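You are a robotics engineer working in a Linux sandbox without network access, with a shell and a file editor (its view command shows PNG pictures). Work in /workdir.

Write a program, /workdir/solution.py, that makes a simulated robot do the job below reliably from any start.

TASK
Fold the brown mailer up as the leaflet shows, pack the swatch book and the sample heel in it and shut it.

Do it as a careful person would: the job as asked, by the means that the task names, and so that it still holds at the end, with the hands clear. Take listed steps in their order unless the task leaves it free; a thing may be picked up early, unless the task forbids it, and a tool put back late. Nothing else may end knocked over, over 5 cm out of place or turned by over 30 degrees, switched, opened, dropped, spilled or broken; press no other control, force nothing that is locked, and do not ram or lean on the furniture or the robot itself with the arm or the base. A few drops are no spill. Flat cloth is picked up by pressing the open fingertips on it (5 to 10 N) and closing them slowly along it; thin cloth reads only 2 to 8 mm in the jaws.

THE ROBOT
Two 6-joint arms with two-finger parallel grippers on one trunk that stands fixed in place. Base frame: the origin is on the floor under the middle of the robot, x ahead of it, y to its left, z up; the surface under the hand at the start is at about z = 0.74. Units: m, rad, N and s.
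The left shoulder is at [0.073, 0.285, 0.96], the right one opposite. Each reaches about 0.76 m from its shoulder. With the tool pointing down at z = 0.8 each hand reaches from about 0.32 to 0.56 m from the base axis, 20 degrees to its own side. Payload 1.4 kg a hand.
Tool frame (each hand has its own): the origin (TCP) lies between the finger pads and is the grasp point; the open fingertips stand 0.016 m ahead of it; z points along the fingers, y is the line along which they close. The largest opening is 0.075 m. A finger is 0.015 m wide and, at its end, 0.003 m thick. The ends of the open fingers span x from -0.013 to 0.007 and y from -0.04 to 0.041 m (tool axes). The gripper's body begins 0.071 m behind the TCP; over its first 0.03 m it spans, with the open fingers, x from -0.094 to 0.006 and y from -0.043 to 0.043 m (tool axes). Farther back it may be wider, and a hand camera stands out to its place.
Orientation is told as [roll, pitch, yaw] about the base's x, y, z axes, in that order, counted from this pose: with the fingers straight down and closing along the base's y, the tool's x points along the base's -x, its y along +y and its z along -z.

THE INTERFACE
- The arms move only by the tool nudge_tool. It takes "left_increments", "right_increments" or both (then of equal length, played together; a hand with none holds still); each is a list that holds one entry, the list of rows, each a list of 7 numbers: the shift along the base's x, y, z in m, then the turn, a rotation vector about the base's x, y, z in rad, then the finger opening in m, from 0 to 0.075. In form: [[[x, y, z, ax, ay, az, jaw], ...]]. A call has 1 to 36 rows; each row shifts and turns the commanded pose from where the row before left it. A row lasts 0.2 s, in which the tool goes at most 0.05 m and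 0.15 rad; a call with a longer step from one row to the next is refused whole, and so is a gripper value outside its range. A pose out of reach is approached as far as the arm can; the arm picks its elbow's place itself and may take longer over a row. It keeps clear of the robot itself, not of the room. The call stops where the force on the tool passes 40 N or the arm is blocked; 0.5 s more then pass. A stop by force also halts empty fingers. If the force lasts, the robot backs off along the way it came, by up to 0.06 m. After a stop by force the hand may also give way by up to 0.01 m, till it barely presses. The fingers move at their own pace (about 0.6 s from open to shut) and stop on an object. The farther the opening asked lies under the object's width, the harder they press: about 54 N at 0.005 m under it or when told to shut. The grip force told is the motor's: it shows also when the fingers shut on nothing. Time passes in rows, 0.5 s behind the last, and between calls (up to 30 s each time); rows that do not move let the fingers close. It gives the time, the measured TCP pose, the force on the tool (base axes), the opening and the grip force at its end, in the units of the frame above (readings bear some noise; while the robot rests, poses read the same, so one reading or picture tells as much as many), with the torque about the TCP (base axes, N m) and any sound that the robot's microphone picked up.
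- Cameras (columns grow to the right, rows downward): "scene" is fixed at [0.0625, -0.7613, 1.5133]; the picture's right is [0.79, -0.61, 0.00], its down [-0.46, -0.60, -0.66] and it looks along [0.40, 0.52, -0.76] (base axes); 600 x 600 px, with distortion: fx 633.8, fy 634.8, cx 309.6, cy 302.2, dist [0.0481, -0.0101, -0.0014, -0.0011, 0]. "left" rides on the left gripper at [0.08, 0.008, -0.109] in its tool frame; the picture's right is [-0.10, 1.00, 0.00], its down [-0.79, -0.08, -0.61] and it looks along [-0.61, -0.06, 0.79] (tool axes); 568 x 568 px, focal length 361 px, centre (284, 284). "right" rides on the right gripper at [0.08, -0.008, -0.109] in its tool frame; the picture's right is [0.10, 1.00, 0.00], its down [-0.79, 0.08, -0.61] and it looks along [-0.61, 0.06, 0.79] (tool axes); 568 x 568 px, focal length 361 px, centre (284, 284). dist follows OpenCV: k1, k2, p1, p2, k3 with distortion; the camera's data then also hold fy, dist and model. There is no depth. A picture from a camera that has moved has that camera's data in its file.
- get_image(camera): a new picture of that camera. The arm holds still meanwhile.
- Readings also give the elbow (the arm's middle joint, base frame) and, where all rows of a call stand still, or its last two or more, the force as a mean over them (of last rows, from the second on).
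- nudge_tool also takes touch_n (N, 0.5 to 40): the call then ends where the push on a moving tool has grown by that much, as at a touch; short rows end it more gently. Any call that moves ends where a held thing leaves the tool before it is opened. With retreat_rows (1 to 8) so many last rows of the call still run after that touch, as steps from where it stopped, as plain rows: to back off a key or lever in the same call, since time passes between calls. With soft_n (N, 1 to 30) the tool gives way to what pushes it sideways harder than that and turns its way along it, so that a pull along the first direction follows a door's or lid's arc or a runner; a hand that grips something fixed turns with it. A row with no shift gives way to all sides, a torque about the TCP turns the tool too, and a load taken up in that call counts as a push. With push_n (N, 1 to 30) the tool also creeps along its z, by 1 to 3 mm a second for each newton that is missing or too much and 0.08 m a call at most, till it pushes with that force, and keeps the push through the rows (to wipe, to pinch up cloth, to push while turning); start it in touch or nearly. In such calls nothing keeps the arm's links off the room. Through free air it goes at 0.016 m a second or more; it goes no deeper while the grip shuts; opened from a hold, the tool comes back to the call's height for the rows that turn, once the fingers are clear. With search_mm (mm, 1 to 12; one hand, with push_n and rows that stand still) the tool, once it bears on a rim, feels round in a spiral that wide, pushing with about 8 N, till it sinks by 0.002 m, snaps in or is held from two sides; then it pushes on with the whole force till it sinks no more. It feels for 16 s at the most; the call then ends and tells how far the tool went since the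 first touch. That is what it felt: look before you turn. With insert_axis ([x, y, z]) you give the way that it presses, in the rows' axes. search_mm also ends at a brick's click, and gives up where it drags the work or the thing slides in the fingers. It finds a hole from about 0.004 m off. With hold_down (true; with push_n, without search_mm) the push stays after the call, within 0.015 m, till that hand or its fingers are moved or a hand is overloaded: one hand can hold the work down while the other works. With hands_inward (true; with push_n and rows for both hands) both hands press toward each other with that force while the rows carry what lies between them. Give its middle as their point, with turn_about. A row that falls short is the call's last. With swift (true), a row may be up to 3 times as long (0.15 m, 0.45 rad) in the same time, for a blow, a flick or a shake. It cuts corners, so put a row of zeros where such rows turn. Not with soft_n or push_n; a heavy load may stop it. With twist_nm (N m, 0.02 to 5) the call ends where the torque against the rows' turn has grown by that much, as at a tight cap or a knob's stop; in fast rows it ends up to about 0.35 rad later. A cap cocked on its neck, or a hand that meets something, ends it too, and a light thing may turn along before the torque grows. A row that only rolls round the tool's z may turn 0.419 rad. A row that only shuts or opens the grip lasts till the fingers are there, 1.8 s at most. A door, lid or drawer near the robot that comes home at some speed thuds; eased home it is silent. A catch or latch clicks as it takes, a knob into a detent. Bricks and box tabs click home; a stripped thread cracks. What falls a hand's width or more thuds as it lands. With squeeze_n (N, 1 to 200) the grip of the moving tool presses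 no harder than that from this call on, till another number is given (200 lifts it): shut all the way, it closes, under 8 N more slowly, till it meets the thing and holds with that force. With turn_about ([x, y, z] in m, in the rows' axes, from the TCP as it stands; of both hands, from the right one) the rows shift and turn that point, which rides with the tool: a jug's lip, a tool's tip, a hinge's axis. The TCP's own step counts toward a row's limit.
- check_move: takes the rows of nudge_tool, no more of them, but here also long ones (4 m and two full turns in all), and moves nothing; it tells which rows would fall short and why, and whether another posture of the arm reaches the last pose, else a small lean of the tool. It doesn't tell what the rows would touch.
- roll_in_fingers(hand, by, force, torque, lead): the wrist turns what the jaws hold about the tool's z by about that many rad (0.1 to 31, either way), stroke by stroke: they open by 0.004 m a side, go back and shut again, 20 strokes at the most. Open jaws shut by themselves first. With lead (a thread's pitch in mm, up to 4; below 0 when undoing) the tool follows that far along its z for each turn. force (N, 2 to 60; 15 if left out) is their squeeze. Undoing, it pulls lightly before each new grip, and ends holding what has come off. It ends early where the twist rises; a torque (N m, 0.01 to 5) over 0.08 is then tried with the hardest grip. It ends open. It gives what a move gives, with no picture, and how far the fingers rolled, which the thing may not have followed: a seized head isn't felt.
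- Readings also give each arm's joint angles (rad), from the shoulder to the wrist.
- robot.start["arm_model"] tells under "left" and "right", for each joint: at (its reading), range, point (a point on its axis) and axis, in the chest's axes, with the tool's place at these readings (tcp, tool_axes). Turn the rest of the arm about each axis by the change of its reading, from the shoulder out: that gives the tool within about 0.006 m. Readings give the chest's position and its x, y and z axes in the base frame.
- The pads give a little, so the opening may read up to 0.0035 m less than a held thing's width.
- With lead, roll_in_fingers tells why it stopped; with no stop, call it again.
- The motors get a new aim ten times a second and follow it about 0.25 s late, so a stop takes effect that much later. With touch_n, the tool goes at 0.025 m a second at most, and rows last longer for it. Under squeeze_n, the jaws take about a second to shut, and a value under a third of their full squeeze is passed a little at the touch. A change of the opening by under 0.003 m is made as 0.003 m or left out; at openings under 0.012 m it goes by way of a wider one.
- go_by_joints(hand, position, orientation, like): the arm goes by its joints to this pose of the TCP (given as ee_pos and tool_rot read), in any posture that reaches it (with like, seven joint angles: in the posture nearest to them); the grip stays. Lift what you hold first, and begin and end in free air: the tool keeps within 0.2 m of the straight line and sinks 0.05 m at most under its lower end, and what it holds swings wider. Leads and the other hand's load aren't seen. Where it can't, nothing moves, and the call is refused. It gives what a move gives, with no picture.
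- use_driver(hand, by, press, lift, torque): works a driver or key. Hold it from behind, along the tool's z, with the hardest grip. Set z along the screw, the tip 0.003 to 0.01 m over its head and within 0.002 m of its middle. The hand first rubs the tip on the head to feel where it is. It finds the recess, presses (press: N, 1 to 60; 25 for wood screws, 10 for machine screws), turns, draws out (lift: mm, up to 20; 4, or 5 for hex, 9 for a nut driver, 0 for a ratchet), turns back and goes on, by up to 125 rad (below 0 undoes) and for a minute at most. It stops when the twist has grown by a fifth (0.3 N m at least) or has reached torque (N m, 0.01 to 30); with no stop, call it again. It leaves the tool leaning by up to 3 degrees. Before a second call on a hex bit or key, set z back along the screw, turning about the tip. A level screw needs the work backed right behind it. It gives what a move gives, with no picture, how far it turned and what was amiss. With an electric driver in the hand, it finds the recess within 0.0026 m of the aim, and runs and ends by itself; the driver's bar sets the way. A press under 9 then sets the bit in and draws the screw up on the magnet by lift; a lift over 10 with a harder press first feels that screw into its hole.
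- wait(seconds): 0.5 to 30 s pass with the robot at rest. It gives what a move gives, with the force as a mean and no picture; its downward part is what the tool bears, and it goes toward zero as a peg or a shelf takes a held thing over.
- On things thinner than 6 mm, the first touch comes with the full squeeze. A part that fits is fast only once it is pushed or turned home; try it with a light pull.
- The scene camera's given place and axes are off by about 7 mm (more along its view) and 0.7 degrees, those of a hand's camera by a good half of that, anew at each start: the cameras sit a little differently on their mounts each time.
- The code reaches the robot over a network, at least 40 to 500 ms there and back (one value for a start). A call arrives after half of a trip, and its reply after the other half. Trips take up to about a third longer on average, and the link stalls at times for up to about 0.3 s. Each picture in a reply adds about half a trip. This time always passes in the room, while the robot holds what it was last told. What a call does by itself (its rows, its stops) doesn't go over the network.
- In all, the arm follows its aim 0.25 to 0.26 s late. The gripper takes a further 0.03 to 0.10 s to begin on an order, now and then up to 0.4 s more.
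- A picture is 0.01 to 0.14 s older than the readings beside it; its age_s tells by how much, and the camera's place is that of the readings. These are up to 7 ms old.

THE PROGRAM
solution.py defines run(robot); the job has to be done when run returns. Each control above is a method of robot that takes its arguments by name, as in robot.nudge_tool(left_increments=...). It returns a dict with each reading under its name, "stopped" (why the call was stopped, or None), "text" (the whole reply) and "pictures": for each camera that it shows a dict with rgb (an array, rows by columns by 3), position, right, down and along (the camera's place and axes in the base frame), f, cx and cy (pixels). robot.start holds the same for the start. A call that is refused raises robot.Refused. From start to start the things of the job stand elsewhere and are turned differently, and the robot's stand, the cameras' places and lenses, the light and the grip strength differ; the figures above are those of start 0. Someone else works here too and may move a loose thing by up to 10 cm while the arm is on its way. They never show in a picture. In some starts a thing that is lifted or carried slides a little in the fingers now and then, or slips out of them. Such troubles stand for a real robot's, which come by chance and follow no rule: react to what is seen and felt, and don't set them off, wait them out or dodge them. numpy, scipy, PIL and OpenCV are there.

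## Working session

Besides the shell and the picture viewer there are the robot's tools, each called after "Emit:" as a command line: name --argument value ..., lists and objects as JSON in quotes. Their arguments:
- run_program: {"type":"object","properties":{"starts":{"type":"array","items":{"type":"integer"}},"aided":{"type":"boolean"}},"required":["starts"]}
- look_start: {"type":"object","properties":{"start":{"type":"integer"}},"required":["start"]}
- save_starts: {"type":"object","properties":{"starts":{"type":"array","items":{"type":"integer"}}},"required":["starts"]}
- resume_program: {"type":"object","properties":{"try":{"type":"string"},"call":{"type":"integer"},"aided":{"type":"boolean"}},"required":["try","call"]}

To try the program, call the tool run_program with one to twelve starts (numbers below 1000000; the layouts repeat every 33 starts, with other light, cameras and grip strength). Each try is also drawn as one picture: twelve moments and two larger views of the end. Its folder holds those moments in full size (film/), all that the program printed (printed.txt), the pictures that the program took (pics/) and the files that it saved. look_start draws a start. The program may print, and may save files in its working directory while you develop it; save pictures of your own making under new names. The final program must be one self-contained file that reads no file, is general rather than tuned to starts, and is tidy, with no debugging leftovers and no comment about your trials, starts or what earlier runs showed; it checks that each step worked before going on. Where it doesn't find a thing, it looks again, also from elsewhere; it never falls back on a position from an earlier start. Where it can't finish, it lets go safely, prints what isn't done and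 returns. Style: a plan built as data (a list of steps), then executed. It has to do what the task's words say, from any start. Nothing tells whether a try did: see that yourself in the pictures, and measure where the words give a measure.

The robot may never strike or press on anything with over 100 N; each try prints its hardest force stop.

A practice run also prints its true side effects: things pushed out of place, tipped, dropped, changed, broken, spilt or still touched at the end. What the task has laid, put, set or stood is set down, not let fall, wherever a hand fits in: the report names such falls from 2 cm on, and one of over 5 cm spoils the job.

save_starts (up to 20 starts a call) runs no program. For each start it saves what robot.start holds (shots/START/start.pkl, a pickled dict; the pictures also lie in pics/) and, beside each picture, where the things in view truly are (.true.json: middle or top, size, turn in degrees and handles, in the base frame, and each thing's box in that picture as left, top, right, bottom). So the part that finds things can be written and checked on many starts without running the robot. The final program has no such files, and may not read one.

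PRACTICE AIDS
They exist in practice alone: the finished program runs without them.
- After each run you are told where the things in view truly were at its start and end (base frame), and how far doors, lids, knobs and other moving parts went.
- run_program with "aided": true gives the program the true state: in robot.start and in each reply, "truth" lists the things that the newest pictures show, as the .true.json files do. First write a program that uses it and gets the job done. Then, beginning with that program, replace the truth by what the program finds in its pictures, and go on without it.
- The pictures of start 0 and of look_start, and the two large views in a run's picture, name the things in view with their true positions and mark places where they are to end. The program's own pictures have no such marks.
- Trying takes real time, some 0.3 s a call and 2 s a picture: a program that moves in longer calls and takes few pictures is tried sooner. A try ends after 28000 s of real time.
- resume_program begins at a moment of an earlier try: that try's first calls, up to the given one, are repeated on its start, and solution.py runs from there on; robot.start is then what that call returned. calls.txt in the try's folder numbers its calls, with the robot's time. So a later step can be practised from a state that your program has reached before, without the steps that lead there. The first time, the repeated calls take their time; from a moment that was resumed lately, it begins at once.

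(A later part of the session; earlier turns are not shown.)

```bash
cd /workdir; cat src/p7.py; cat src/p1.py
```

```text
# ---------------------------------------------------------------------------------------- plan

TRIES = 6


class Chore(namedtuple("Chore", "name action check arguments", defaults=[()])):
    """A step that has both hands to itself."""

    def done(self, job):
        return self.check(job, *self.arguments)

    def do(self, job):
        change_hold(job, None)
        self.action(job, *self.arguments)

    def review(self, job):
        if surveyed(job):
            job.look()
        for thing in job.places.keys() & self.arguments:
            find(job, thing, job.views())


class Fold(namedtuple("Fold", "name hold arm action creases arguments", defaults=[()])):
    """A step in which one hand folds while the other holds; creases gives (least, usual, most) angles."""

    def done(self, job):
        return all(least <= job.angles[name] <= most for name, (least, _, most) in self.creases.items())

    def do(self, job):
        change_hold(job, self.hold)
        job.look()
        more_views = self.action(job, job.hand(self.arm), *self.arguments)
        watch(job, self.arm)
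        self.review(job, [1], more_views)

    def review(self, job, shares=(0, 0.3, 0.6), more_views=None):
        job.look({name: usual for name, (_, usual, _) in self.creases.items()}, shares, more_views)


class Lock(Fold):
    """A fold that is done once it has been heard to click home."""

    def done(self, job):
        return self.arm in job.clicked


def ear_steps(side, hold):
    return [Fold(f"turn the {side} {wall} ear in", hold, side, fold_ear, {f"{side}_{wall}_ear": (65, 88, 130)}, [wall])
            for wall in ("front", "back")]


def side_wall_steps(side, hold):
    return [
        Fold(f"pry the {side} inner wall up", hold, side, pry_up, {f"{side}_inner": (15, 24, 180)}, (-12, 173, 61, 49)),
        Lock(f"roll the {side} side wall over", hold, side, roll_side_wall,
             {f"{side}_{crease}": (50, 90, 130) for crease in ("outer", "top", "inner")}),
    ]


def wing_step(side, hold):
    return Fold(f"fold the {side} lid wing", hold, side, fold_wing, {f"{side}_wing": (78, 86, 120)})


# Each stage is a list of steps. When one fails, its stage is gone through again for what isn't done.
PLAN = [
    [Chore("find the mailer, the swatch book and the sample heel", survey, surveyed),
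     Chore("set the swatch book aside", set_aside, out_of_the_way, [BOOK]),
     Chore("set the sample heel aside", set_aside, out_of_the_way, [HEEL])],

    [Chore("slide the blank within reach of both hands", slide, lies_at, [(385, -10, -30)]),
     Fold("pry the right lid wing up", Press("left", (175, 30), (48, 60, 60), 24), "right", pry_up,
          {"right_wing": (16, 26, 90)}, (198, 92.6, 53.3, 35)),
     Fold("break the front wall's crease", Press("left", (-85, 30), (61, 0, 77), 24), "right", break_crease,
          {"front": (12, 22, 110)}, ("front", 62, 16, 2)),
     Fold("break the back wall's crease", Press("left", (0, 62), (59, 0, 90), 22), "right", break_crease,
          {"back": (28, 40, 110)}, ("back", 78, 38, 3))],

    [Chore("turn the mailer square to the robot", slide, lies_at, [(400, 0, 0)]),
     Fold("fold the front wall up", Press("left", (15, 15), (55,), 24), "right", fold_front, {"front": (50, 72, 110)}),
     Fold("fold the back wall up", Press("left", (-15, 156), (50, 5), 24), "right", fold_back,
          {"back": (80, 95, 110), "left_back_ear": (-70, -33, 20), "right_back_ear": (-70, -33, 20)})],

    [*ear_steps("right", Grip("left", 412, 85, 20, 61)),
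     *ear_steps("left", Grip("right", 412, 85, 20, 61)),
     Fold("set the back wall upright", Grip("right", 412, 85, 20, 61), "left", right_back_wall, {"back": (85, 88, 91)}),
     *side_wall_steps("left", Grip("right", 465, 87, 20, 61))],

    [Fold("bend the right lid wing back", Grip("left", 465, 90, 20, 61), "right", bend_wing_back,
          {"right_wing": (-60, -10, -1)}),
     *side_wall_steps("right", Grip("left", 465, 90, 20, 61))],

    [Chore("pack the sample heel", pack, packed, [HEEL, -30]),
     Chore("pack the swatch book", pack, packed, [BOOK, 37])],

    [Fold("fold the tuck flap", Grip("left", 465, 90, 42, 48), "right", fold_flap, {"flap": (42, 55, 110)}),
     wing_step("right", Grip("left", 465, 90, 42, 48)),
     wing_step("left", Grip("right", 465, 90, 42, 48))],

    [Chore("draw the mailer nearer", draw_near, is_near, [Grip("right", 415, 90, 42, 48)])],

    [Fold("tuck the wings and the flap in", Backstop("left"), "right", tuck_lid,
          {"lid": (62, 72, 100), "flap": (80, 102, 130)}),
     Fold("press the lid shut", None, "right", press_lid, {"lid": (86, 90, 100), "flap": (75, 90, 130)})],
]


def attempt(step, job):
    """Does a step unless it is done; gives what stood in the way if it isn't seen to be done then."""
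    problem = "it didn't come out right"
    try:
        if not step.done(job):
            step.do(job)
    except Trouble as trouble:
        problem = str(trouble)
        let_go(job)
        with suppress(Trouble):
            step.review(job)
    return None if step.done(job) else problem


def carry_out(stage, job):
    """Gives the step of a stage that keeps failing and what stands in its way, or None."""
    failures = Counter()
    while True:
        for step in stage:
            problem = attempt(step, job)
            if problem:
                break
        else:
            return None
        failures[step.name] += 1
        if failures[step.name] == TRIES:
            return step, problem


def run(robot):
    job, steps = Job(robot), sum(PLAN, [])
    for stage in PLAN:
        failure = carry_out(stage, job)
        if failure:
            step, problem = failure
            let_go(job)
            print(f"Could not {step.name}: {problem}.")
            print("Not done:", "; ".join(later.name for later in steps[steps.index(step):]))
            return
    print("The mailer is folded, packed and shut.")
"""Folds the brown mailer, packs the swatch book and the sample heel in it and shuts it.

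Lengths are in mm and forces in N. Places are in the robot's base frame, but with z = 0 on the
table top. Joint angles are in rad, all other angles in degrees. The plan is at the end.
"""
import re
from collections import Counter, namedtuple
from contextlib import suppress
from copy import copy
from itertools import product

import cv2
import numpy as np
from scipy.optimize import least_squares
from scipy.spatial import cKDTree
from scipy.spatial.transform import Rotation

# ------------------------------------------------------------------------------------ geometry

X, Y, Z = np.eye(3)
ZERO = np.zeros(3)
TABLE_HEIGHT = 740.0


def sin(angle):
    return np.sin(np.radians(angle))


def cos(angle):
    return np.cos(np.radians(angle))


def wrapped(angle, period=360):
    return (angle + period / 2) % period - period / 2


def unit(vector):
    return np.asarray(vector, float) / np.linalg.norm(vector)


def rotation(vector):
    return cv2.Rodrigues(np.array(vector, float))[0]


def rotation_vector(matrix):
    return Rotation.from_matrix(matrix).as_rotvec()


def heading(yaw):
    return rotation(np.radians(yaw) * Z)


def from_robot(position):
    return 1000 * np.asarray(position, float) - TABLE_HEIGHT * Z


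def tool_axes(pointing, camera_side):
    z = unit(pointing)
    y = unit(np.cross(z, camera_side))
    return np.column_stack([np.cross(y, z), y, z])


def placed(points, pose):
    """Points of a thing that lies on the table at pose = (x, y, yaw)."""
    return np.asarray(points) @ heading(pose[2]).T + (pose[0], pose[1], 0)


def grid(*values):
    return np.stack(np.meshgrid(*values, indexing="ij"), -1).astype(float)


def blend(value, table):
    """Interpolates the rows of a table by its first column."""
    first, *others = np.transpose(table)
    return [np.interp(value, first, column) for column in others]


# ---------------------------------------------------------------------------------------- arms

class Trouble(Exception):
    """A step can't go on as planned."""


# A posture, the extra joint travel that makes the soft arm push there, and the finger opening.
Key = namedtuple("Key", "joints push jaw")


class Arm:
    """One arm: its kinematics, its calibration, its last reading and its last command."""

    AXES = (Z, Y, Y, Y, X, Z)
    LINKS = ((20, 0, 0), (0, 0, 264), (-60, 0, 245), (0, 0, 74), (0, 0, 0), (44, 0, 182.3))
    RANGE = np.array([(-2.5, -1.53, 0.04, -1.53, -1.53, -2.05), (2.5, 2.05, 3.05, 1.53, 1.53, 2.05)])
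    STIFFNESS = 1000 * np.array([80, 75, 80, 11, 11, 10])
    TIP_AHEAD = 16.0

    def __init__(self, name, start):
        self.name = name
        self.side = 1 if name == "left" else -1
        self.base = from_robot((0.06, 0.3 * self.side, 0.96))
        self.set_errors(np.zeros(15))
        self.read(start)
        self.aim = Key(None, 0, min(self.gap, 75.0))
        self.slacken()
        self.watching = False
        eye, axes = camera_pose(start["pictures"][name])
        tip, tool = self.reading
        self.mount = tool.T @ (eye - tip), tool.T @ axes

    def set_errors(self, errors):
        self.joint_error, self.base_error, self.mount_shift, self.mount_turn = np.split(errors, (6, 9, 12))

    def read(self, reply):
        tool = Rotation.from_euler("xyz", reply[self.name + "_tool_rot"]).as_matrix() * (-1, 1, -1)
        self.reading = from_robot(reply[self.name + "_ee_pos"]) + self.TIP_AHEAD * tool[:, 2], tool
        self.gap = 1000 * reply[self.name + "_finger_gap"]

    def slacken(self):
        """Takes the place where the arm is as its command."""
        self.command, self.aim = self.reading, Key(self.inverse(*self.reading), 0, self.aim.jaw)

    def aim_at(self, key):
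        """Takes a key as the command; gives the TCP's shift, its turn and the jaw's way."""
        (old_tip, old_tool), old_jaw = self.command, self.aim.jaw
        self.command = tip, tool = self.chain(np.clip(key.joints + key.push, *self.RANGE))[:2]
        self.aim, self.watching = key._replace(jaw=np.clip(key.jaw, 0, 75)), False
        shift = tip - old_tip - self.TIP_AHEAD * (tool - old_tool)[:, 2]
        return shift, rotation_vector(tool @ old_tool.T), (old_jaw, self.aim.jaw)

    def chain(self, joints):
        """The fingertip, the tool's axes and each joint's point and axis, without calibration."""
        point, tool, hinges = self.base, np.eye(3), []
        for axis, link, angle in zip(self.AXES, self.LINKS, joints):
            hinges.append((point, tool @ axis))
            tool = tool @ rotation(angle * axis)
            point = point + tool @ link
        return point, tool, hinges

    def inverse(self, tip, tool):
        wrist = tip - tool @ self.LINKS[5] - self.base
        swing = np.arctan2(wrist[1], wrist[0])
        pitch, lean, roll = Rotation.from_matrix(rotation(-swing * Z) @ tool).as_euler("YXZ")
        pitch %= 2 * np.pi
        out = np.hypot(*wrist[:2]) - self.LINKS[0][0] - self.LINKS[3][2] * np.sin(pitch)
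        up = wrist[2] - self.LINKS[3][2] * np.cos(pitch)
        upper, fore = np.linalg.norm(self.LINKS[1:3], axis=1)
        bend = np.arccos(np.clip((out**2 + up**2 - upper**2 - fore**2) / (2 * upper * fore), -1, 0.995))
        shoulder = np.arctan2(out, up) - np.arctan2(fore * np.sin(bend), upper + fore * np.cos(bend))
        elbow = bend - np.arctan2(self.LINKS[2][0], self.LINKS[2][2])
        return np.array([swing, shoulder, elbow, pitch - shoulder - elbow, lean, roll])

    def true_pose(self, reading):
        tip, tool, _ = self.chain(self.inverse(*reading) + self.joint_error)
        return tip + self.base_error, tool

    def true_camera(self, eye, axes):
        offset, turn = self.mount
        tool = axes @ turn.T
        tip, tool = self.true_pose((eye - tool @ offset, tool))
        return tip + tool @ (offset + self.mount_shift), tool @ rotation(self.mount_turn) @ turn

    def key(self, tip, tool, jaw=0.0, loads=()):
        """The key that truly puts the fingertip there while it exerts the (point, force) loads."""
        joints = self.inverse(tip - self.base_error, tool)
        torques = [sum(np.cross(at - self.base_error - point, force) @ axis for at, force in loads)
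                   for point, axis in self.chain(joints)[2]]
        return Key(joints - self.joint_error, np.array(torques) / self.STIFFNESS, jaw)

    def backed(self, key, distance):
        """The unloaded key so far behind another, along the fingers."""
        tip, tool, _ = self.chain(key.joints)
        return Key(self.inverse(tip - distance * tool[:, 2], tool), 0, key.jaw)

    def astray(self):
        """How far the fingertip is from its key, or from where the key's push would take it on."""
        way = np.linspace(self.chain(self.aim.joints)[0], self.command[0], 10)
        return np.linalg.norm(way - self.reading[0], axis=1).min()

    def leeway(self, key):
        """How far the joints stay from the ends of their ranges, and the elbow from being stretched."""
        return min(*(key.joints - self.RANGE[0]), *(self.RANGE[1] - key.joints), key.joints[2] - 0.35)

    def view_key(self, eye, target, camera_side):
        """The key from which the hand's camera looks at a target."""
        offset, turn = self.mount
        tool = tool_axes(np.subtract(target, eye), camera_side) @ tool_axes(turn[:, 2], X).T
        return self.key(eye - tool @ offset, tool, 75)


class Body:
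    """Moves the two arms through lists of keys."""

    def __init__(self, robot):
        self.robot = robot
        self.arms = {name: Arm(name, robot.start) for name in ("left", "right")}
        self.heard = ""

    def listen(self, reply):
        for arm in self.arms.values():
            arm.read(reply)
        self.heard += str(reply.get("heard") or "")

    def wait(self, seconds):
        self.listen(self.robot.wait(seconds=seconds))

    def move(self, paths, step=12, hold=1, **options):
        """Goes in straight lines, by at most step mm a row, then stands still for hold rows.

        The robot stops, and both arms go slack, when card slides from between two fingers or
        jolts a hand that only holds. The move is then taken up again where it was.
        """
        holding = {arm: [arm.aim] for arm in self.arms.values() if np.any(arm.aim.push) and arm not in paths}
        harmless = ["left the tool"] + [f"({arm.name} hand): the force" for arm in holding]
        for _ in range(6):
            rows, stages = self.rows(paths, step, hold)
            stop, row = self.send(rows, options)
            if not stop:
                if max(arm.astray() for arm in paths) < 32:
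                    return
                raise Trouble("something holds a hand back")
            for arm in self.arms.values() if "now the measured" in stop else paths:
                arm.slacken()
            if not any(words in stop for words in harmless):
                break
            paths = {arm: keys[stages[row]:] or keys[-1:] for arm, keys in {**holding, **paths}.items()}
        raise Trouble(stop)

    @staticmethod
    def rows(paths, step, hold):
        """The rows for each arm, and the index of the key that each row leads to."""
        rows, stages = {arm: [] for arm in paths}, []
        for stage in range(max(map(len, paths.values()))):
            legs = [arm.aim_at(keys[min(stage, len(keys) - 1)]) for arm, keys in paths.items()]
            count = 1 + int(max(max(np.linalg.norm(shift) / step, np.linalg.norm(turn) / 0.14)
                                for shift, turn, _ in legs))
            stages += [stage] * count
            for arm, (shift, turn, jaws) in zip(paths, legs):
                rows[arm] += [np.r_[shift / count / 1000, turn / count, jaw / 1000].tolist()
                              for jaw in np.linspace(*jaws, count + 1)[1:]]
        for arm in paths:
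            rows[arm] += [[0.0] * 6 + rows[arm][-1][6:]] * hold
        return rows, stages + stages[-1:] * hold

    def allows(self, arm, key):
        """Whether an arm would get to a key while it keeps clear of the robot."""
        shift, turn, _ = copy(arm).aim_at(key)
        row = np.r_[shift / 1000, turn, key.jaw / 1000].tolist()
        return arm.leeway(key) > 0.1 and "every row" in self.robot.check_move(**{arm.name + "_increments": [[row]]})["text"]

    def send(self, rows, options):
        """Gives why the robot stopped short, if it did, and in which row."""
        for first in range(0, max(map(len, rows.values())), 36):
            increments = {arm.name + "_increments": [rows[arm][first:first + 36]] for arm in rows}
            try:
                reply = self.robot.nudge_tool(**increments, **options)
            except self.robot.Refused as refusal:
                return str(refusal), first
            self.listen(reply)
            if reply["stopped"]:
                row = re.search(r"row (\d+)", reply["stopped"])
                return reply["stopped"], first + int(row[1]) - 1 if row else first
            if "short by" in reply["text"]:
                return "the arm can't get there", first
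        return None, None

    def swing(self, paths, hold=0):
        """Goes through free air, turning the joints evenly from key to key."""
        fine = {}
        for arm, keys in paths.items():
            joints, jaw, fine[arm] = arm.inverse(*arm.command), arm.aim.jaw, []
            for key in keys:
                count = 1 + int(np.abs(key.joints - joints).max() / 0.12)
                fine[arm] += [Key(joints + (key.joints - joints) * part, 0, jaw + (key.jaw - jaw) * part)
                              for part in np.linspace(0, 1, count + 1)[1:]]
                joints, jaw = key.joints, key.jaw
        self.move(fine, step=45, hold=hold)
```

```bash
cd /workdir; cat src/p4.py; ls runs | tail -12; cat lg.sh go.sh
```

```text
# --------------------------------------------------------------------------------------- hands

def attitude(slope, yaw=0, roll=0, tipped=0):
    """The way the fingers point and the side their camera is on, in a Hand's axes.

    The fingers point inward, down by slope and toward the lid by yaw. The camera is on the
    robot's side, or rolled underneath from there. All that is then tipped toward the robot.
    """
    pointing = np.array([sin(yaw) * cos(slope), -cos(yaw) * cos(slope), -sin(slope)])
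    level = np.array([-cos(yaw), -sin(yaw), 0])
    camera_side = level * cos(roll) + np.cross(pointing, level) * sin(roll)
    return np.array([pointing, camera_side]) @ rotation(np.radians(tipped) * Y)


def on_panel(panel, spot, **angles):
    """Where a spot of the flat blank is at these angles, and the way its panel folds there."""
    turn, shift = panel_frames(ZERO, angles)[panel]
    return turn @ spot + shift, turn[:, 2]


class Hand:
    """An arm at work on a thing, in that thing's axes u, w and z.

    w runs toward the arm's own side, so the mailer's near panels are always the left_ ones.
    """

    def __init__(self, body, arm, pose):
        self.body, self.arm, self.pose = body, arm, np.array(pose, float)
        self.origin, self.axes = placed(ZERO, pose), heading(pose[2]) * (1, arm.side, 1)

    def place(self, point):
        return self.origin + self.axes @ point

    def key(self, tip, directions, force=ZERO, jaw=0, loads=None):
        loads = [(self.place(at), self.axes @ push) for at, push in loads or [(tip, force)]]
        return self.arm.key(self.place(tip), tool_axes(*directions @ self.axes.T), jaw, loads)

    def push(self, contact, directions, force=0):
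        tip, way = contact
        return self.key(tip, directions, force * way)

    def span(self, loads, pointing, camera_side):
        """The key with one fingertip at each of two (point, force) loads."""
        (first, _), (second, _) = loads
        side = np.cross(second - first, pointing)
        directions = np.array([pointing, side * np.sign(side @ camera_side)])
        return self.key((first + second) / 2, directions, jaw=np.linalg.norm(second - first), loads=loads)

    def tip(self):
        return (self.arm.true_pose(self.arm.reading)[0] - self.origin) @ self.axes

    def move(self, *keys, **options):
        self.body.move({self.arm: keys}, **options)

    def follow(self, *keys):
        """Stops at each key, and makes up for how far the soft arm lags there by up to 5 N more push."""
        limit, lag = 5000 * np.array([0.45, 0.45, 0.35, 0.25, 0.2, 0.06]) / Arm.STIFFNESS, 0
        for key in keys:
            self.move(key._replace(push=key.push + lag))
            lag = np.clip(lag + 0.8 * (key.joints - self.arm.inverse(*self.arm.reading)), -limit, limit)

    def swing(self, *keys):
        self.body.swing({self.arm: keys})

    def enter(self, key, distance=70):
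        self.swing(self.arm.backed(key, distance))

    def leave(self, *keys, distance=70):
        self.move(*keys, self.arm.backed(keys[-1], distance), step=20, hold=0)


def watch(job, *names):
    """Takes hands up and aside, to where their cameras see the mailer."""
    hands = [job.hand(name, ZERO) for name in names if not job.arms[name].watching]
    if hands:
        job.body.swing({hand.arm: [hand.key((390, 230, 235), attitude(80, 0, 90))] for hand in hands}, hold=1)
    for hand in hands:
        hand.arm.watching = True
        if np.linalg.norm(hand.arm.command[0] - hand.arm.reading[0]) > 8:
            hand.arm.slacken()


def approach(job, name, key_for, distance):
    """Brings a hand to short of a key on the mailer, and follows if the mailer is moved meanwhile."""
    for _ in range(4):
        hand = job.hand(name)
        hand.enter(key_for(hand), distance)
        if not any(arm.watching for arm in job.arms.values()) or job.look() < 10:
            return job.hand(name)
        watch(job, name)
    raise Trouble("the mailer doesn't stay where it is")


class Press(namedtuple("Press", "arm spot attitude force")):
    """Shut fingers that hold the card down on the table."""

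    def key(self, hand, share=1.0, brace=0, height=0):
        return hand.key((*self.spot, CARD + height), attitude(*self.attitude), (0, -brace, -share * self.force))

    def take(self, job):
        hand = approach(job, self.arm, lambda hand: self.key(hand, 0), 100)
        hand.move(self.key(hand, 0, height=25), step=30, hold=0)
        hand.move(*[self.key(hand, share) for share in (0, 0.5, 1)])
        return hand

    def release(self, hand):
        hand.leave(self.key(hand, 0.5), self.key(hand, 0), self.key(hand, 0, height=20), distance=80)


def check_pinched(hand, panel):
    if not 0.8 < hand.arm.gap < 6:
        raise Trouble(f"the {panel} isn't between the fingers")


class Grip(namedtuple("Grip", "arm x angle height slope")):
    """Fingers that take the front wall, slide the mailer to x and hold it down there."""

    def key(self, hand, share=1.0, brace=0, angle=None, jaw=0):
        angle = angle or self.angle
        tip, _ = on_panel("front", (-64 - self.height, 54, CARD / 2), front=angle)
        return hand.key(tip, attitude(self.slope, 0, 90, 90 - angle), (0, -brace, -share * 20), jaw)

    def take(self, job):
        angle = self.angle if job.clicked else np.clip(job.angles["front"], 65, 80)
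        hand = approach(job, self.arm, lambda hand: self.key(hand, 0, angle=angle, jaw=55), 110)
        hand.move(self.key(hand, 0, angle=angle, jaw=55), step=15, hold=0)
        hand.move(self.key(hand, 0, angle=angle, jaw=20), self.key(hand, 0, angle=angle), hold=3, squeeze_n=200)
        check_pinched(hand, "front wall")
        hand = job.hand(self.arm, (self.x, roomy_pose(job, (400, 0, 0))[1], 0))
        hand.move(self.key(hand, 0.05))
        hand.move(self.key(hand))
        return hand

    def release(self, hand):
        hand.move(self.key(hand, 0))
        hand.move(self.key(hand, 0, jaw=55), hold=2)
        hand.leave(self.key(hand, 0, angle=82, jaw=55), distance=110)


def change_hold(job, hold):
    if job.hold not in (None, hold):
        job.hold.release(job.holder)
        if not hold or hold.arm != job.hold.arm:
            watch(job, job.hold.arm)
        job.hold = None
    if job.hold != hold:
        job.holder, job.hold = hold.take(job), hold


def let_go(job):
    """Eases both hands off whatever they touch, from wherever they are, and takes them away."""
    for arm in sorted(job.arms.values(), key=lambda arm: job.hold is not None and arm.name == job.hold.arm):
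        if not arm.watching:
            here = Key(arm.inverse(*arm.reading), 0, arm.aim.jaw)
            opened = here._replace(jaw=arm.gap + 20 * (arm.gap > 1))
            for key in (here, opened, arm.backed(opened, 70), arm.backed(opened, 140)):
                with suppress(Trouble):
                    job.body.move({arm: [key]}, step=15, hold=2, squeeze_n=200)
            with suppress(Trouble):
                watch(job, arm.name)
    job.hold = None
099_start23
099_start30
099_start7
099_start9
100_start10
100_start11
100_start12
100_start14
100_start30
100_start6
100_start7
100_start8
#!/bin/bash
# lg.sh RUNPREFIX [first last]: the log of these steps
cd /workdir; for d in $([ -d runs/$1 ] && echo runs/$1 || ls -d runs/$1*); do echo "#### $d"; awk -v a=${2:-0} -v b=${3:-99} '/^== /{on=($2>=a && $2<=b)} on' $d/log.txt | grep -v "take:2\|release:.*\] *$\|LOOK[0-9]* d[-0-9,]* *$\|let_go.*\] *$" | sed 's/ g0.0//g; s/(the readings.*//; s/; the commanded pose.*//; s/roll_side_wall/roll/; s/\(\]\) [lr]\[-[67][0-9],[45][0-9][^]]*g2\.[0-9]\]/\1/'; done
#!/bin/bash
# go.sh LAST [TRY FIRST [PATCH]]: stub solution.py that runs the real program with logging
cd /workdir; ./build.sh
cat > solution.py <<EOT
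import sys; sys.path.insert(0, '/workdir/dev')
import devrun; devrun.OPT.update(last=int('$1'), resume='$2', first=int('0$3'), patch='$4')
run = devrun.run
EOT
[ -n "$2" ] && cd dev && python3 -c "
import pickle, glob, sol
f = glob.glob('/workdir/runs/$2*/state.pkl')[0]; print(f.split('/')[-2], 'call', pickle.load(open(f, 'rb'))[sum(sol.PLAN, [])[int('$3')].name][0])"
true
```

```bash
cd /workdir; ./lg.sh 100_start12 16 16 | cut -c1-230 | head -70
```

```text
#### runs/100_start12
== 16 roll the left side wall over (#279, 545 s)
 #281 LOOK34 d-5,-4,-1 lfe=87(93) lt=-4(3) li=20(13) 
 #283 roll:29 l[-14,216,13 e1,5,-1] lo=3 li=16 lt=5
 #284 roll:30 l[-20,101,90 e1,3,-1 g39.8] lo=90 lbe=91 lt=7
 #285 roll:33 l[-11,106,75 e4,-3,9 g36.8] r[-67,59,14 e-9,2,-7 g1.9] li=22 lt=11
 #286 roll:33 l[-13,103,68 e2,1,4 g34.4] r[-66,58,14 e-8,1,-7 g1.9] li=29 lt=17
 #287 roll:33 l[-13,103,59 e2,5,-3 g32.3] r[-65,59,14 e-8,2,-7 g1.9] lt=40
 #288 roll:33 l[-15,109,65 e0,2,-4 g45.1] r[-66,59,14 e-8,3,-8 g1.9] li=17 lt=22
 #289 roll:33 l[-17,102,60 e-2,4,-7 g40.3] r[-66,58,14 e-8,1,-7 g1.9] li=25 lt=39
 #290 roll:33 l[-22,100,45 e-7,6,-19 g37.8] r[-66,58,14 e-9,2,-7 g1.9] lbe=90 lt=91
  STOP stopped in row 5 (left hand): the held thing left the tool
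 #292 roll:37 l[-20,105,44 e-5,9,-16 g27.8 r3,1,0] r[-65,60,14 e-8,3,-8 g1.9] lfe=89 lo=88 li=37 lt=98
  STOP stopped in row 5 (left hand): the held thing left the tool
  STOP stopped in row 4 (left hand): the held thing left the tool
  STOP stopped in row 4 (left hand): the held thing left the tool
  STOP stopped in row 4 (left hand): the held thing left the tool
  STOP stopped in row 4 (left hand): the held thing left the tool
  STOP stopped in row 4 (left hand): the held thing left the tool
 #298 roll:37 l[-18,102,45 e-3,6,-11 g25.0] r[-59,56,18 e-1,0,-4 g1.9] li=47 @467,7,1
  TROUBLE stopped in row 4 (left hand): the held thing left the tool
 #300 let_go:8 l[-18,102,45 e0,0,0 g45.0] li=34 lt=90
 #301 let_go:8 l[-55,131,91 e2,0,-3 g45.0] lo=52 li=25 lt=58
 #305 let_go:8 r[-60,57,18 e0,1,0 g22.1] front=77
 #306 let_go:8 r[-64,96,73 e-1,4,-4 g22.1] front=75
 #311 LOOK35 d-4,-3,-1 lo=51(51) lt=33(58) li=50(25) book=434,328,748,20,0
  MISS 16 roll the left side wall over
== 16 roll the left side wall over (#311, 601 s)
 #314 LOOK36 d-6,-3,-1 lt=33(58) li=51(25) 
 #315 take:3 r[-71,57,20 e-2,3,0 g54.9] 
 #316 take:4 r[-70,56,21 e-1,2,0 g1.9] 
 #317 take:7 r[-66,56,21 e-2,1,0 g1.9] front=87
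 #318 take:8 r[-70,58,17 e-6,3,-4 g1.9] 
 #320 LOOK37 d-5,-4,-1 lt=34(58) li=52(25) 
 #322 roll:26 l[-17,147,53 e-2,0,1 g52.6] 
  STOP stopped in row 9 (left hand): the held thing left the tool
 #324 roll:37 l[-14,104,52 e1,8,-8 g28.6] r[-66,63,16 e-4,5,-6 g2.1] back=88 lfe=106 lo=85 li=29 lt=79 @470,5,0
  STOP stopped in row 5 (left hand): the held thing left the tool
 #326 roll:37 l[-9,106,55 e6,11,0 g25.3] r[-64,64,15 e-3,6,-6 g1.9] lfe=91 li=40 @474,3,-1
 #327 roll:37 l[-14,99,44 e1,6,-8 g25.0] r[-65,63,15 e-3,6,-6 g1.9] lfe=89 lo=89 li=47 lt=98
 #328 roll:39 l[23,87,12 e-13,3,0 g42.2] li=51
 #329 roll:40 l[26,96,14 e-10,-3,2 g20.3] li=88 lt=80
 #330 roll:43 l[26,101,15 e-10,1,3 g8.8] Fr1,0,22=22 lo=90 li=110 lt=70 @476,1,-2
 #331 roll:44 l[20,106,5 e-16,6,-7 g8.8 r3,4,0] Fl-5,-1,32=32 
  STOP stopped in row 2 (left hand): the force on the tool passed its limit at 46 N 
  HEARD click, click
 #332 roll:45 l[29,97,15 e-7,-3,3 g18.9] li=86 lt=94
  TROUBLE stopped in row 2 (left hand): the force on the tool passed its limit at 46 N 
 #345 LOOK38 d-3,-3,0 lo=95(90) lt=34(94) li=52(86) 
  MISS 16 roll the left side wall over
== 16 roll the left side wall over (#345, 665 s)
 #348 LOOK39 d-5,-3,0 lt=34(94) li=52(86) 
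 #349 take:3 r[-67,56,25 e1,2,4 g55.0] 
 #350 take:4 r[-66,55,25 e2,1,4 g2.1] @479,1,-2 TILT8
 #351 take:7 r[-68,55,24 e2,0,3 g1.9] @471,5,0
 #352 take:8 r[-73,58,21 e-3,3,-1 g1.9] 
 #354 LOOK40 d-5,-2,-1 lt=34(94) li=52(86) 
 #356 roll:26 l[-16,102,67 e-1,2,3 g48.0] 
 #357 roll:37 l[-28,103,43 e-13,7,-17 g29.4 r3,3,0] 
  STOP stopped in row 5 (left hand): the held thing left the tool
 #359 roll:37 l[-26,104,40 e-11,9,-16 g24.3] r[-69,61,18 e-3,4,-3 g2.1] Fr-2,-1,25=25 
 #360 roll:37 l[-29,108,35 e-14,15,-17 g24.0] r[-69,60,19 e-4,4,-3 g2.1] 
 #361 roll:39 l[30,89,15 e-6,5,3 g45.1] 
 #362 roll:40 l[35,103,16 e-1,4,4 g14.6] 
 #363 roll:43 l[35,104,16 e-1,4,4 g8.6] 
 #364 roll:44 l[30,109,8 e-6,9,-4 g8.6] Fl-5,-1,26=26 
 #365 roll:45 l[31,110,8 e-5,10,-4 g12.6 r3,1,1] Fl-4,-4,28=28 
 #366 roll:43 l[36,104,17 e0,4,5 g8.6] 
 #367 roll:44 l[29,112,5 e-7,12,-7 g8.6] Fl-8,-4,29=30 
 #368 roll:45 l[29,114,5 e-7,14,-7 g13.0 r4,1,2] Fl-4,-6,29=29 
```

```bash
cd /workdir; ./lg.sh 100_start8 19 19 | cut -c1-200 | head -42; for s in 7 30 10 11 14 6; do ./lg.sh 100_start$s 16 19 | grep -E "####|== 1[69]|roll:4[345]|STOP|HEARD|TROUBLE|MISS" | cut -c1-140; done
```

```text
#### runs/100_start8
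== 19 roll the right side wall over (#352, 702 s)
 #354 LOOK42 d15,-2,0 lbe=84(90) rfe=87(94) rt=-5(4) ri=20(12) 
 #356 roll:29 r[-14,214,11 e1,3,-4] ro=3 rt=6 ri=14
 #357 roll:30 r[-20,97,90 e0,-2,-1 g39.7] ro=90 rt=8 ri=16 rbe=90
 #358 roll:33 r[-12,102,73 e3,-6,7 g37.0] rt=12 ri=21
 #359 roll:33 r[-13,98,67 e2,-4,3 g35.0] rt=21 ri=28 @451,2,1
 #360 roll:33 r[-14,98,58 e1,0,-5 g33.1] rt=47
 #361 roll:37 r[-14,101,49 e1,5,-11 g28.3] rt=99 ri=25
 #362 roll:37 r[-12,102,49 e3,7,-6 g26.0] ri=32
 #363 roll:37 r[-11,96,50 e4,3,-2 g25.6] 
 #364 roll:39 r[32,84,14 e-4,0,2 g42.8] rfe=92 ri=51
 #365 roll:40 r[34,96,15 e-2,-3,3 g19.4] rt=80 rfe=90 ri=89
 #366 roll:43 r[35,99,17 e-1,-1,5 g8.6] rt=72 ri=109
 #367 roll:44 r[28,106,7 e-8,6,-5 g8.6] Fr-2,-3,27=27 
  STOP stopped in row 1 (right hand): the force on the tool passed its limit at 44 N 
  HEARD click, click
 #368 roll:45 r[37,99,16 e1,-1,4 g18.2] rt=92 ri=87
  TROUBLE stopped in row 1 (right hand): the force on the tool passed its limit at 44 N 
 #381 LOOK43 d15,-1,0 lbe=84(90) ro=95(90) rt=26(92) ri=41(87) 
  MISS 19 roll the right side wall over
== 19 roll the right side wall over (#381, 758 s)
 #384 LOOK44 d16,-2,0 lbe=84(90) rt=26(92) ri=41(87) 
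 #385 take:3 l[-66,61,20 e-2,7,-2 g54.9] 
 #386 take:4 l[-65,61,20 e-1,7,-1 g2.1] @454,3,1
 #387 take:7 l[-65,61,20 e2,7,-2 g2.1] 
 #388 take:8 l[-66,64,18 e0,10,-3 g2.1] Fl-1,4,23=23 
 #390 LOOK45 d16,-2,-1 lbe=84(90) rt=26(92) ri=41(87) 
 #392 roll:26 r[-19,103,65 e-4,1,2 g48.1] 
 #393 roll:37 r[-31,99,43 e-16,3,-16 g29.5] l[-70,65,17 e-1,11,-4 g2.1] 
  STOP stopped in row 5 (right hand): the held thing left the tool
 #395 roll:37 r[-28,100,43 e-13,5,-13 g24.1] l[-70,68,17 e-1,14,-5 g2.1] Fl0,-1,23=23 
 #396 roll:37 r[-28,103,38 e-13,10,-14 g23.8] l[-70,67,17 e-1,13,-5 g2.1] Fl1,3,24=23 
 #397 roll:39 r[30,89,14 e-6,5,2 g45.0] 
 #398 roll:40 r[36,98,16 e0,-1,4 g13.9] Fl-1,2,26=26 
 #399 roll:43 r[36,99,16 e0,-1,4 g8.7] 
 #400 roll:44 r[30,105,8 e-6,5,-4 g8.6] Fr-6,-3,26=26 
 #401 roll:45 r[31,106,8 e-5,7,-4 g12.3] 
 #402 roll:43 r[37,99,17 e1,-1,5 g8.7] 
 #403 roll:44 r[29,107,6 e-7,7,-6 g8.6] Fr-7,-6,29=30 
 #404 roll:45 r[30,109,6 e-6,9,-6 g12.2] Fl-1,0,23=23 
 #405 roll:43 r[37,99,17 e1,-1,5 g8.7] 
#### runs/100_start7
== 16 roll the left side wall over (#299, 628 s)
 #313 roll:43 l[34,103,16 e-2,3,4 g8.5] lfe=90 li=107
 #314 roll:44 l[27,110,8 e-9,10,-4 g8.5] Fl0,-3,28=27 
  HEARD click, click
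 #315 roll:45 l[29,111,9 e-7,11,-3 g12.3] Fl-4,-4,26=26 lt=92 li=88
== 19 roll the right side wall over (#355, 743 s)
 #369 roll:43 r[36,98,17 e0,-2,5 g8.7] ri=108 rt=72 @468,9,3
 #370 roll:44 r[29,104,8 e-7,4,-4 g8.7] Fr-1,-5,27=27 ri=106 rt=75
  HEARD click, click
 #371 roll:45 r[31,103,8 e-5,4,-4 g12.2] Fr-5,-5,25=25 ri=87 rt=92
#### runs/100_start30
== 16 roll the left side wall over (#304, 606 s)
 #318 roll:43 l[31,100,18 e-5,0,6 g8.6] lt=70 li=110
 #319 roll:44 l[22,101,7 e-14,1,-5 g8.6] Fl-2,-5,27=27 
  HEARD click, click
 #320 roll:45 l[23,103,5 e-13,3,-7 g12.5] lt=92 li=89
== 19 roll the right side wall over (#360, 716 s)
 #374 roll:43 r[35,98,20 e-1,-2,8 g8.6] ri=108 rt=72
 #375 roll:44 r[28,103,13 e-8,3,1 g8.6] Fr-2,-4,27=27 
  HEARD click, click
 #376 roll:45 r[30,105,13 e-6,5,1 g13.2] Fr-5,-3,27=27 ri=89 rt=92
#### runs/100_start10
== 16 roll the left side wall over (#299, 606 s)
  STOP stopped in row 5 (left hand): the held thing left the tool
 #314 roll:43 l[36,101,18 e0,1,6 g8.5] li=107 lt=74 @460,0,0
 #315 roll:44 l[31,107,11 e-5,7,-1 g8.5] Fl-2,-2,23=23 
  HEARD click, click
 #316 roll:45 l[30,109,9 e-6,9,-3 g12.2] li=88 lt=92
== 19 roll the right side wall over (#356, 721 s)
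  STOP stopped in row 5 (right hand): the held thing left the tool
 #371 roll:43 r[41,100,19 e5,0,7 g8.5] ri=109
 #372 roll:44 r[34,104,11 e-2,4,-1 g8.5] Fr-2,-4,24=23 
  HEARD click, click
 #373 roll:45 r[34,106,9 e-2,6,-3 g12.2] Fl-1,-2,23=23 rt=92 ri=88
#### runs/100_start11
== 16 roll the left side wall over (#299, 639 s)
  STOP stopped in row 5 (left hand): the held thing left the tool
 #314 roll:43 l[39,100,18 e3,0,6 g8.4] li=111 lt=69
 #315 roll:44 l[34,108,13 e-2,8,1 g8.4] Fl-3,-2,24=24 
 #316 roll:45 l[34,107,13 e-2,7,1 g12.0] li=108
 #317 roll:43 l[40,101,19 e4,1,7 g8.4] li=111
 #318 roll:44 l[33,110,9 e-3,10,-3 g8.4] Fl-4,-6,25=25 
 #319 roll:45 l[33,111,9 e-3,11,-3 g12.4] Fl-3,-5,28=28 li=109
 #320 roll:43 l[39,101,18 e3,1,6 g8.4] 
 #321 roll:44 l[32,109,8 e-4,9,-4 g8.4] Fl-5,-2,30=30 
  HEARD click, click
 #322 roll:45 l[32,108,6 e-4,9,-6 g12.4] Fl-1,-1,29=29 back=87 li=88 lt=91
== 19 roll the right side wall over (#362, 786 s)
  STOP stopped in row 5 (right hand): the held thing left the tool
  HEARD click, click
 #377 roll:43 r[39,99,18 e3,-1,6 g8.4] 
 #378 roll:44 r[34,106,13 e-2,6,1 g8.4] 
 #379 roll:45 r[34,107,12 e-2,7,0 g12.4] Fr-3,-3,27=26 rt=92 ri=88
#### runs/100_start14
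== 16 roll the left side wall over (#314, 646 s)
  STOP stopped in row 1 (left hand): the held thing left the tool
 #329 roll:43 l[36,100,18 e0,0,6 g8.4] li=109 @452,53,0
 #330 roll:44 l[31,106,12 e-5,6,0 g8.5] Fl-5,-2,25=25 
  HEARD click, click
 #331 roll:45 l[32,105,11 e-4,6,-1 g12.1] Fl-5,-5,27=27 lt=92 li=87
== 19 roll the right side wall over (#371, 761 s)
  STOP stopped in row 1 (right hand): the held thing left the tool
  HEARD click, click
 #386 roll:43 r[38,100,19 e2,0,7 g8.6] rt=83 ri=98
 #387 roll:44 r[33,106,10 e-3,6,-2 g8.6] 
 #388 roll:45 r[34,106,10 e-2,6,-2 g12.2] Fr-5,-4,26=26 rt=91 ri=88
#### runs/100_start6
== 16 roll the left side wall over (#295, 637 s)
 #309 roll:43 l[37,102,17 e1,2,5 g8.7] lt=75 li=105
 #310 roll:44 l[31,108,11 e-5,8,-1 g8.5] Fl-2,-4,24=24 
  HEARD click, click
 #311 roll:45 l[32,109,9 e-4,9,-3 g12.3] lt=92 li=88
== 19 roll the right side wall over (#350, 756 s)
 #364 roll:43 r[35,99,17 e-1,-1,5 g8.7] ri=108
 #365 roll:44 r[29,106,9 e-7,6,-3 g8.7] rt=73
  HEARD click, click
 #366 roll:45 r[30,106,7 e-6,6,-5 g12.2] ri=88 rt=92
```

```bash
cd /workdir; ./lg.sh 100_start6 22 26 | cut -c1-200 | grep -v "take:\|release:" | head -110
```

```text
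#### runs/100_start6
== 22 fold the tuck flap (#419, 885 s)
 #430 pinch_flap:3 r[68,63,210 e2,-1,0 g60.2] 
 #431 pinch_flap:4 r[68,63,210 e2,-1,0 g2.2] 
 #432 fold_flap:3 r[62,63,189 e-2,-1,3 g2.1] lid=-6 flap=99
 #433 fold_flap:5 r[46,63,202 e0,-1,1 g2.1] lid=1 flap=58
 #434 fold_flap:6 r[45,63,202 e0,-1,1 g30.1] flap=56
 #435 fold_flap:7 r[18,145,221 e2,-1,2 g30.1] 
 #438 LOOK48 d0,-1,-1 flap=60(56) 
== 23 fold the right lid wing (#438, 920 s)
 #442 crease_wing:7 r[62,126,143 e1,-2,8 g50.3] 
 #443 crease_wing:8 r[61,126,143 e1,-2,7 g2.1] rw=6
 #444 crease_wing:10 r[30,86,144 e1,0,8 g2.1] rw=100 flap=48
 #445 crease_wing:11 r[35,110,144 e2,-1,8 g2.1] rw=62
 #446 crease_wing:12 r[34,109,140 e1,-1,5 g30.1] rw=54
 #447 crease_wing:13 r[-14,135,177 e3,-3,3 g30.1] 
 #449 fold_wing:9 r[45,126,121 e2,-1,1] 
 #450 fold_wing:10 r[25,112,119 e-4,-5,0] rw=69
 #451 fold_wing:10 r[26,103,123 e1,-1,3] rw=79
 #452 fold_wing:10 r[29,93,123 e4,3,1] rw=92
 #453 fold_wing:10 r[35,80,126 e3,5,4] rw=112 lid=-3
 #454 fold_wing:10 r[46,61,121 e1,0,-1] rw=147 lid=-6
 #455 wait 6 
 #456 fold_wing:12 r[2,181,166 e0,-2,0] rw=86 lid=-1
 #462 LOOK50 d1,-1,0 flap=54(48) rw=87(86) 
== 24 fold the left lid wing (#462, 972 s)
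 #477 crease_wing:7 l[65,133,136 e2,5,0 g49.7] 
 #478 crease_wing:8 l[63,133,135 e0,6,-1 g2.1] lw=5
 #479 crease_wing:10 l[28,90,136 e-2,3,0 g2.1] lw=99 lid=0
 #480 crease_wing:11 l[32,115,136 e-1,5,0 g2.1] lw=61
 #481 crease_wing:12 l[34,115,138 e0,4,2 g30.1] lw=53
 #482 crease_wing:13 l[-14,142,176 e2,3,1 g30.1] 
 #484 fold_wing:9 l[44,132,119 e1,5,-1] 
 #485 fold_wing:10 l[24,116,117 e-5,-1,-2] lw=68
 #486 fold_wing:10 l[27,106,121 e2,1,2] lw=79
 #487 fold_wing:10 l[29,94,121 e4,3,0] lw=95
 #488 fold_wing:10 l[35,78,126 e2,4,3] lw=119 lid=-3
 #489 fold_wing:10 l[45,62,124 e0,1,1] lw=146 lid=-5
 #490 wait 6 
 #491 fold_wing:12 l[2,189,161 e-1,3,-4] lw=86 lid=-1
 #497 LOOK53 d-1,-3,0 lw=86(86) 
== 25 draw the mailer nearer (#497, 1044 s)
== 26 tuck the wings and the flap in (#515, 1076 s)
 #524 tuck_lid:12 r[57,45,206 e3,0,9 g72.1] 
 #525 tuck_lid:13 r[50,45,191 e-1,0,-3 g72.1] back=90 lid=4 flap=54
 #526 tuck_lid:13 r[33,45,190 e0,0,2 g72.1] lid=7 flap=65
 #527 tuck_lid:13 r[21,46,179 e2,1,1 g65.2] lid=10 flap=81
 #528 tuck_lid:13 r[17,43,172 e5,-2,4 g58.7] lid=12 flap=96
 #529 tuck_lid:13 r[9,45,161 e6,0,5 g51.0] lid=16 flap=108
 #530 tuck_lid:13 r[-3,44,149 e4,-1,5 g45.1] lid=24 flap=118
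 #531 tuck_lid:13 r[-14,45,134 e4,0,3 g42.4] lid=35 flap=124
 #532 tuck_lid:13 r[-24,45,120 e4,0,5 g43.0] lid=44
 #533 tuck_lid:13 r[-29,45,108 e6,0,6 g40.7] rw=88 lid=53 flap=127
 #534 tuck_lid:13 r[-35,45,95 e5,0,5 g40.7] lid=62 flap=124 book=423,38,751,-180,0
 #535 tuck_lid:14 r[-51,43,90 e3,-2,6 g51.8] lid=70 flap=102 @423,-4,0 book=420,35,751,179,0 heel=421,-32,751,-1,0
 #536 tuck_lid:15 r[-46,120,188 e1,-1,2 g58.0] lid=38 flap=73 @420,-5,-1 heel=418,-34,751,-2,0
 #539 LOOK58 d0,0,-1 lid=41(38) flap=102(73) 
  MISS 26 tuck the wings and the flap in
== 26 tuck the wings and the flap in (#539, 1118 s)
 #541 LOOK59 d0,0,-1 front=82(89) flap=101(73) 
 #543 tuck_lid:12 r[-22,45,157 e2,0,7 g67.2] 
 #544 tuck_lid:13 r[-9,47,160 e2,2,1 g67.2] 
 #545 tuck_lid:13 r[-9,47,156 e2,2,-2 g67.2] 
 #546 tuck_lid:13 r[-10,46,156 e2,1,-2 g63.1] 
 #547 tuck_lid:13 r[-7,46,155 e3,1,1 g58.2] lid=43
 #548 tuck_lid:13 r[-8,45,149 e-1,0,1 g50.3] lw=88 lid=48 flap=76 @428,-6,1 book=424,33,751,-179,0 heel=427,-35,751,0,0
 #549 tuck_lid:13 r[-9,45,142 e-3,0,-2 g46.3] lid=52 @436,-7,4 book=429,33,751,-177,0 heel=436,-35,751,3,0
 #550 tuck_lid:13 r[-17,45,129 e1,0,-1 g43.4] lid=59 flap=79 @440,-6,5 book=432,33,751,-175,0 heel=440,-35,751,4,0
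 #551 tuck_lid:13 r[-24,44,121 e4,-1,5 g43.4] lid=64
 #552 tuck_lid:13 r[-29,44,111 e6,-1,9 g43.3] lid=69 flap=82
 #553 tuck_lid:13 r[-35,45,95 e5,0,5 g40.5] flap=87
 #554 tuck_lid:14 r[-57,48,82 e-2,3,-2 g51.9] lid=79 flap=73 @434,-11,4 book=427,28,751,-176,0 heel=434,-40,751,4,0
 #555 tuck_lid:15 r[-48,121,188 e-1,-1,2 g58.0] lid=48
 #558 LOOK60 d1,2,0 lid=49(48) flap=71(73) 
  MISS 26 tuck the wings and the flap in
== 26 tuck the wings and the flap in (#558, 1145 s)
 #562 tuck_lid:12 r[-32,45,155 e3,0,8 g67.3] 
 #563 tuck_lid:13 r[-22,46,158 e1,1,1 g67.3] 
 #564 tuck_lid:13 r[-21,48,154 e2,3,-3 g67.3] 
 #565 tuck_lid:13 r[-18,47,150 e4,2,-1 g63.4] 
 #566 tuck_lid:13 r[-15,46,148 e4,1,3 g57.5] lid=50
 #567 tuck_lid:13 r[-18,45,139 e-2,0,-1 g50.5] lid=56 @441,-11,7 book=433,28,751,-174,0 heel=442,-40,751,6,0
 #568 tuck_lid:13 r[-20,45,136 e-7,0,-2 g46.6] lid=59
 #569 tuck_lid:13 r[-22,44,126 e-4,-1,-4 g43.7] lid=66 @445,-13,12 book=433,27,751,-169,0 heel=447,-41,751,10,0
 #570 tuck_lid:13 r[-24,43,119 e3,-2,3 g43.7] lid=71 @447,-14,15 heel=450,-42,751,12,0
 #571 tuck_lid:13 r[-29,45,110 e6,0,8 g43.7] lid=76 book=433,25,751,-166,0
 #572 tuck_lid:13 r[-33,44,98 e7,-1,7 g40.7] lid=80 @448,-15,17
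 #573 tuck_lid:14 r[-57,46,84 e-2,1,-1 g51.1] @445,-18,16 heel=449,-45,751,12,0
 #574 tuck_lid:15 r[-44,120,190 e3,-1,3 g57.1] lid=49
 #577 LOOK62 d-1,0,0 lid=49(49) flap=74(73) 
  MISS 26 tuck the wings and the flap in
== 26 tuck the wings and the flap in (#577, 1173 s)
 #581 tuck_lid:12 r[-32,45,151 e3,0,5 g67.2] 
 #582 tuck_lid:13 r[-19,47,157 e4,2,2 g67.2] 
 #583 tuck_lid:13 r[-21,47,154 e2,2,-1 g67.2] 
 #584 tuck_lid:13 r[-18,47,150 e4,2,-1 g63.1] 
 #585 tuck_lid:13 r[-18,46,143 e1,1,-1 g57.3] lid=51 @447,-17,17
 #586 tuck_lid:13 r[-18,46,141 e-2,1,1 g50.4] lid=54 flap=74 @450,-18,19 heel=454,-45,751,14,0
 #587 tuck_lid:13 r[-19,45,138 e-6,0,0 g46.5] lid=58 flap=77 @451,-18,21 book=433,22,751,-162,0
 #588 tuck_lid:13 r[-21,46,125 e-4,1,-6 g43.7] lid=65 flap=79 @452,-15,27 book=430,26,751,-158,0 heel=459,-40,751,21,0
 #589 tuck_lid:13 r[-25,44,120 e2,-1,4 g43.7] lid=69 @452,-13,29
 #590 tuck_lid:13 r[-29,45,108 e6,0,5 g43.5] lid=75 book=428,27,751,-155,0 heel=459,-37,751,23,0
 #591 tuck_lid:13 r[-34,45,99 e6,0,9 g40.7] @452,-13,31
 #592 tuck_lid:14 r[-56,46,85 e-1,1,1 g51.1] lid=77 flap=73 @448,-17,29 book=426,24,751,-157,0 heel=456,-41,751,22,0
 #593 tuck_lid:15 r[-42,120,193 e2,-2,6 g57.1] lid=49
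 #596 LOOK64 d-1,0,0 lid=49(49) flap=73(73) 
  MISS 26 tuck the wings and the flap in
== 26 tuck the wings and the flap in (#596, 1201 s)
 #600 tuck_lid:12 r[-32,46,149 e3,1,3 g67.1] 
 #601 tuck_lid:13 r[-18,48,158 e5,3,3 g67.1] 
```

```bash
cd /workdir; ./lg.sh 100_start14 25 27 | cut -c1-200 | grep -v "take:\|release:" | head -90
```

```text
#### runs/100_start14
== 25 draw the mailer nearer (#521, 1040 s)
== 26 tuck the wings and the flap in (#539, 1070 s)
  STOP None row 20 (row 20: joint 4 at its end (1 is at the shoulder); short by 0.008 m and 0.035 rad)
  TROUBLE the arm can't get there
 #548 LOOK60 d7,-4,0 lid=-2(-1) flap=45(48) 
  MISS 26 tuck the wings and the flap in
== 26 tuck the wings and the flap in (#548, 1085 s)
 #557 tuck_lid:12 r[57,46,201 e2,1,5 g72.4] lid=0
 #558 tuck_lid:13 r[50,45,187 e-1,0,-6 g72.5] lid=5 flap=56
 #559 tuck_lid:13 r[32,46,188 e0,1,-1 g69.5] lid=8 flap=67
 #560 tuck_lid:13 r[21,45,177 e2,0,-1 g66.6] lid=12 flap=82
 #561 tuck_lid:13 r[17,43,172 e5,-2,4 g58.8] flap=96
 #562 tuck_lid:13 r[10,46,162 e7,1,6 g51.2] lid=17 flap=107
 #563 tuck_lid:13 r[-2,43,149 e5,-2,5 g43.9] lid=26 flap=118
 #564 tuck_lid:13 r[-15,44,134 e3,-1,3 g43.4] lid=37 flap=121
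 #565 tuck_lid:13 r[-25,47,120 e3,2,4 g43.4] lid=47 @417,48,0
 #566 tuck_lid:13 r[-31,46,108 e4,1,5 g42.1] lid=55 flap=123
  STOP stopped in row 3 (right hand): the held thing left the tool
 #568 tuck_lid:13 r[-35,47,89 e5,2,-1 g39.2] lw=88 lid=69 flap=114 @422,48,2 heel=421,24,751,94,0
 #569 tuck_lid:14 r[-61,49,73 e-6,4,-12 g51.0] lid=85 flap=94
 #570 tuck_lid:15 r[-48,125,177 e-1,2,-9 g57.0] 
 #573 LOOK63 d6,-4,0 lid=92(86) flap=102(94) 
== 27 press the lid shut (#573, 1128 s)
DONE
END #573 back=91 flap=94 front=89 lbe=90 lfe=90 li=87 lo=90 lt=92 lw=89 lid=86 rbe=90 rfe=90 ri=88 ro=90 rt=91 rw=89
```

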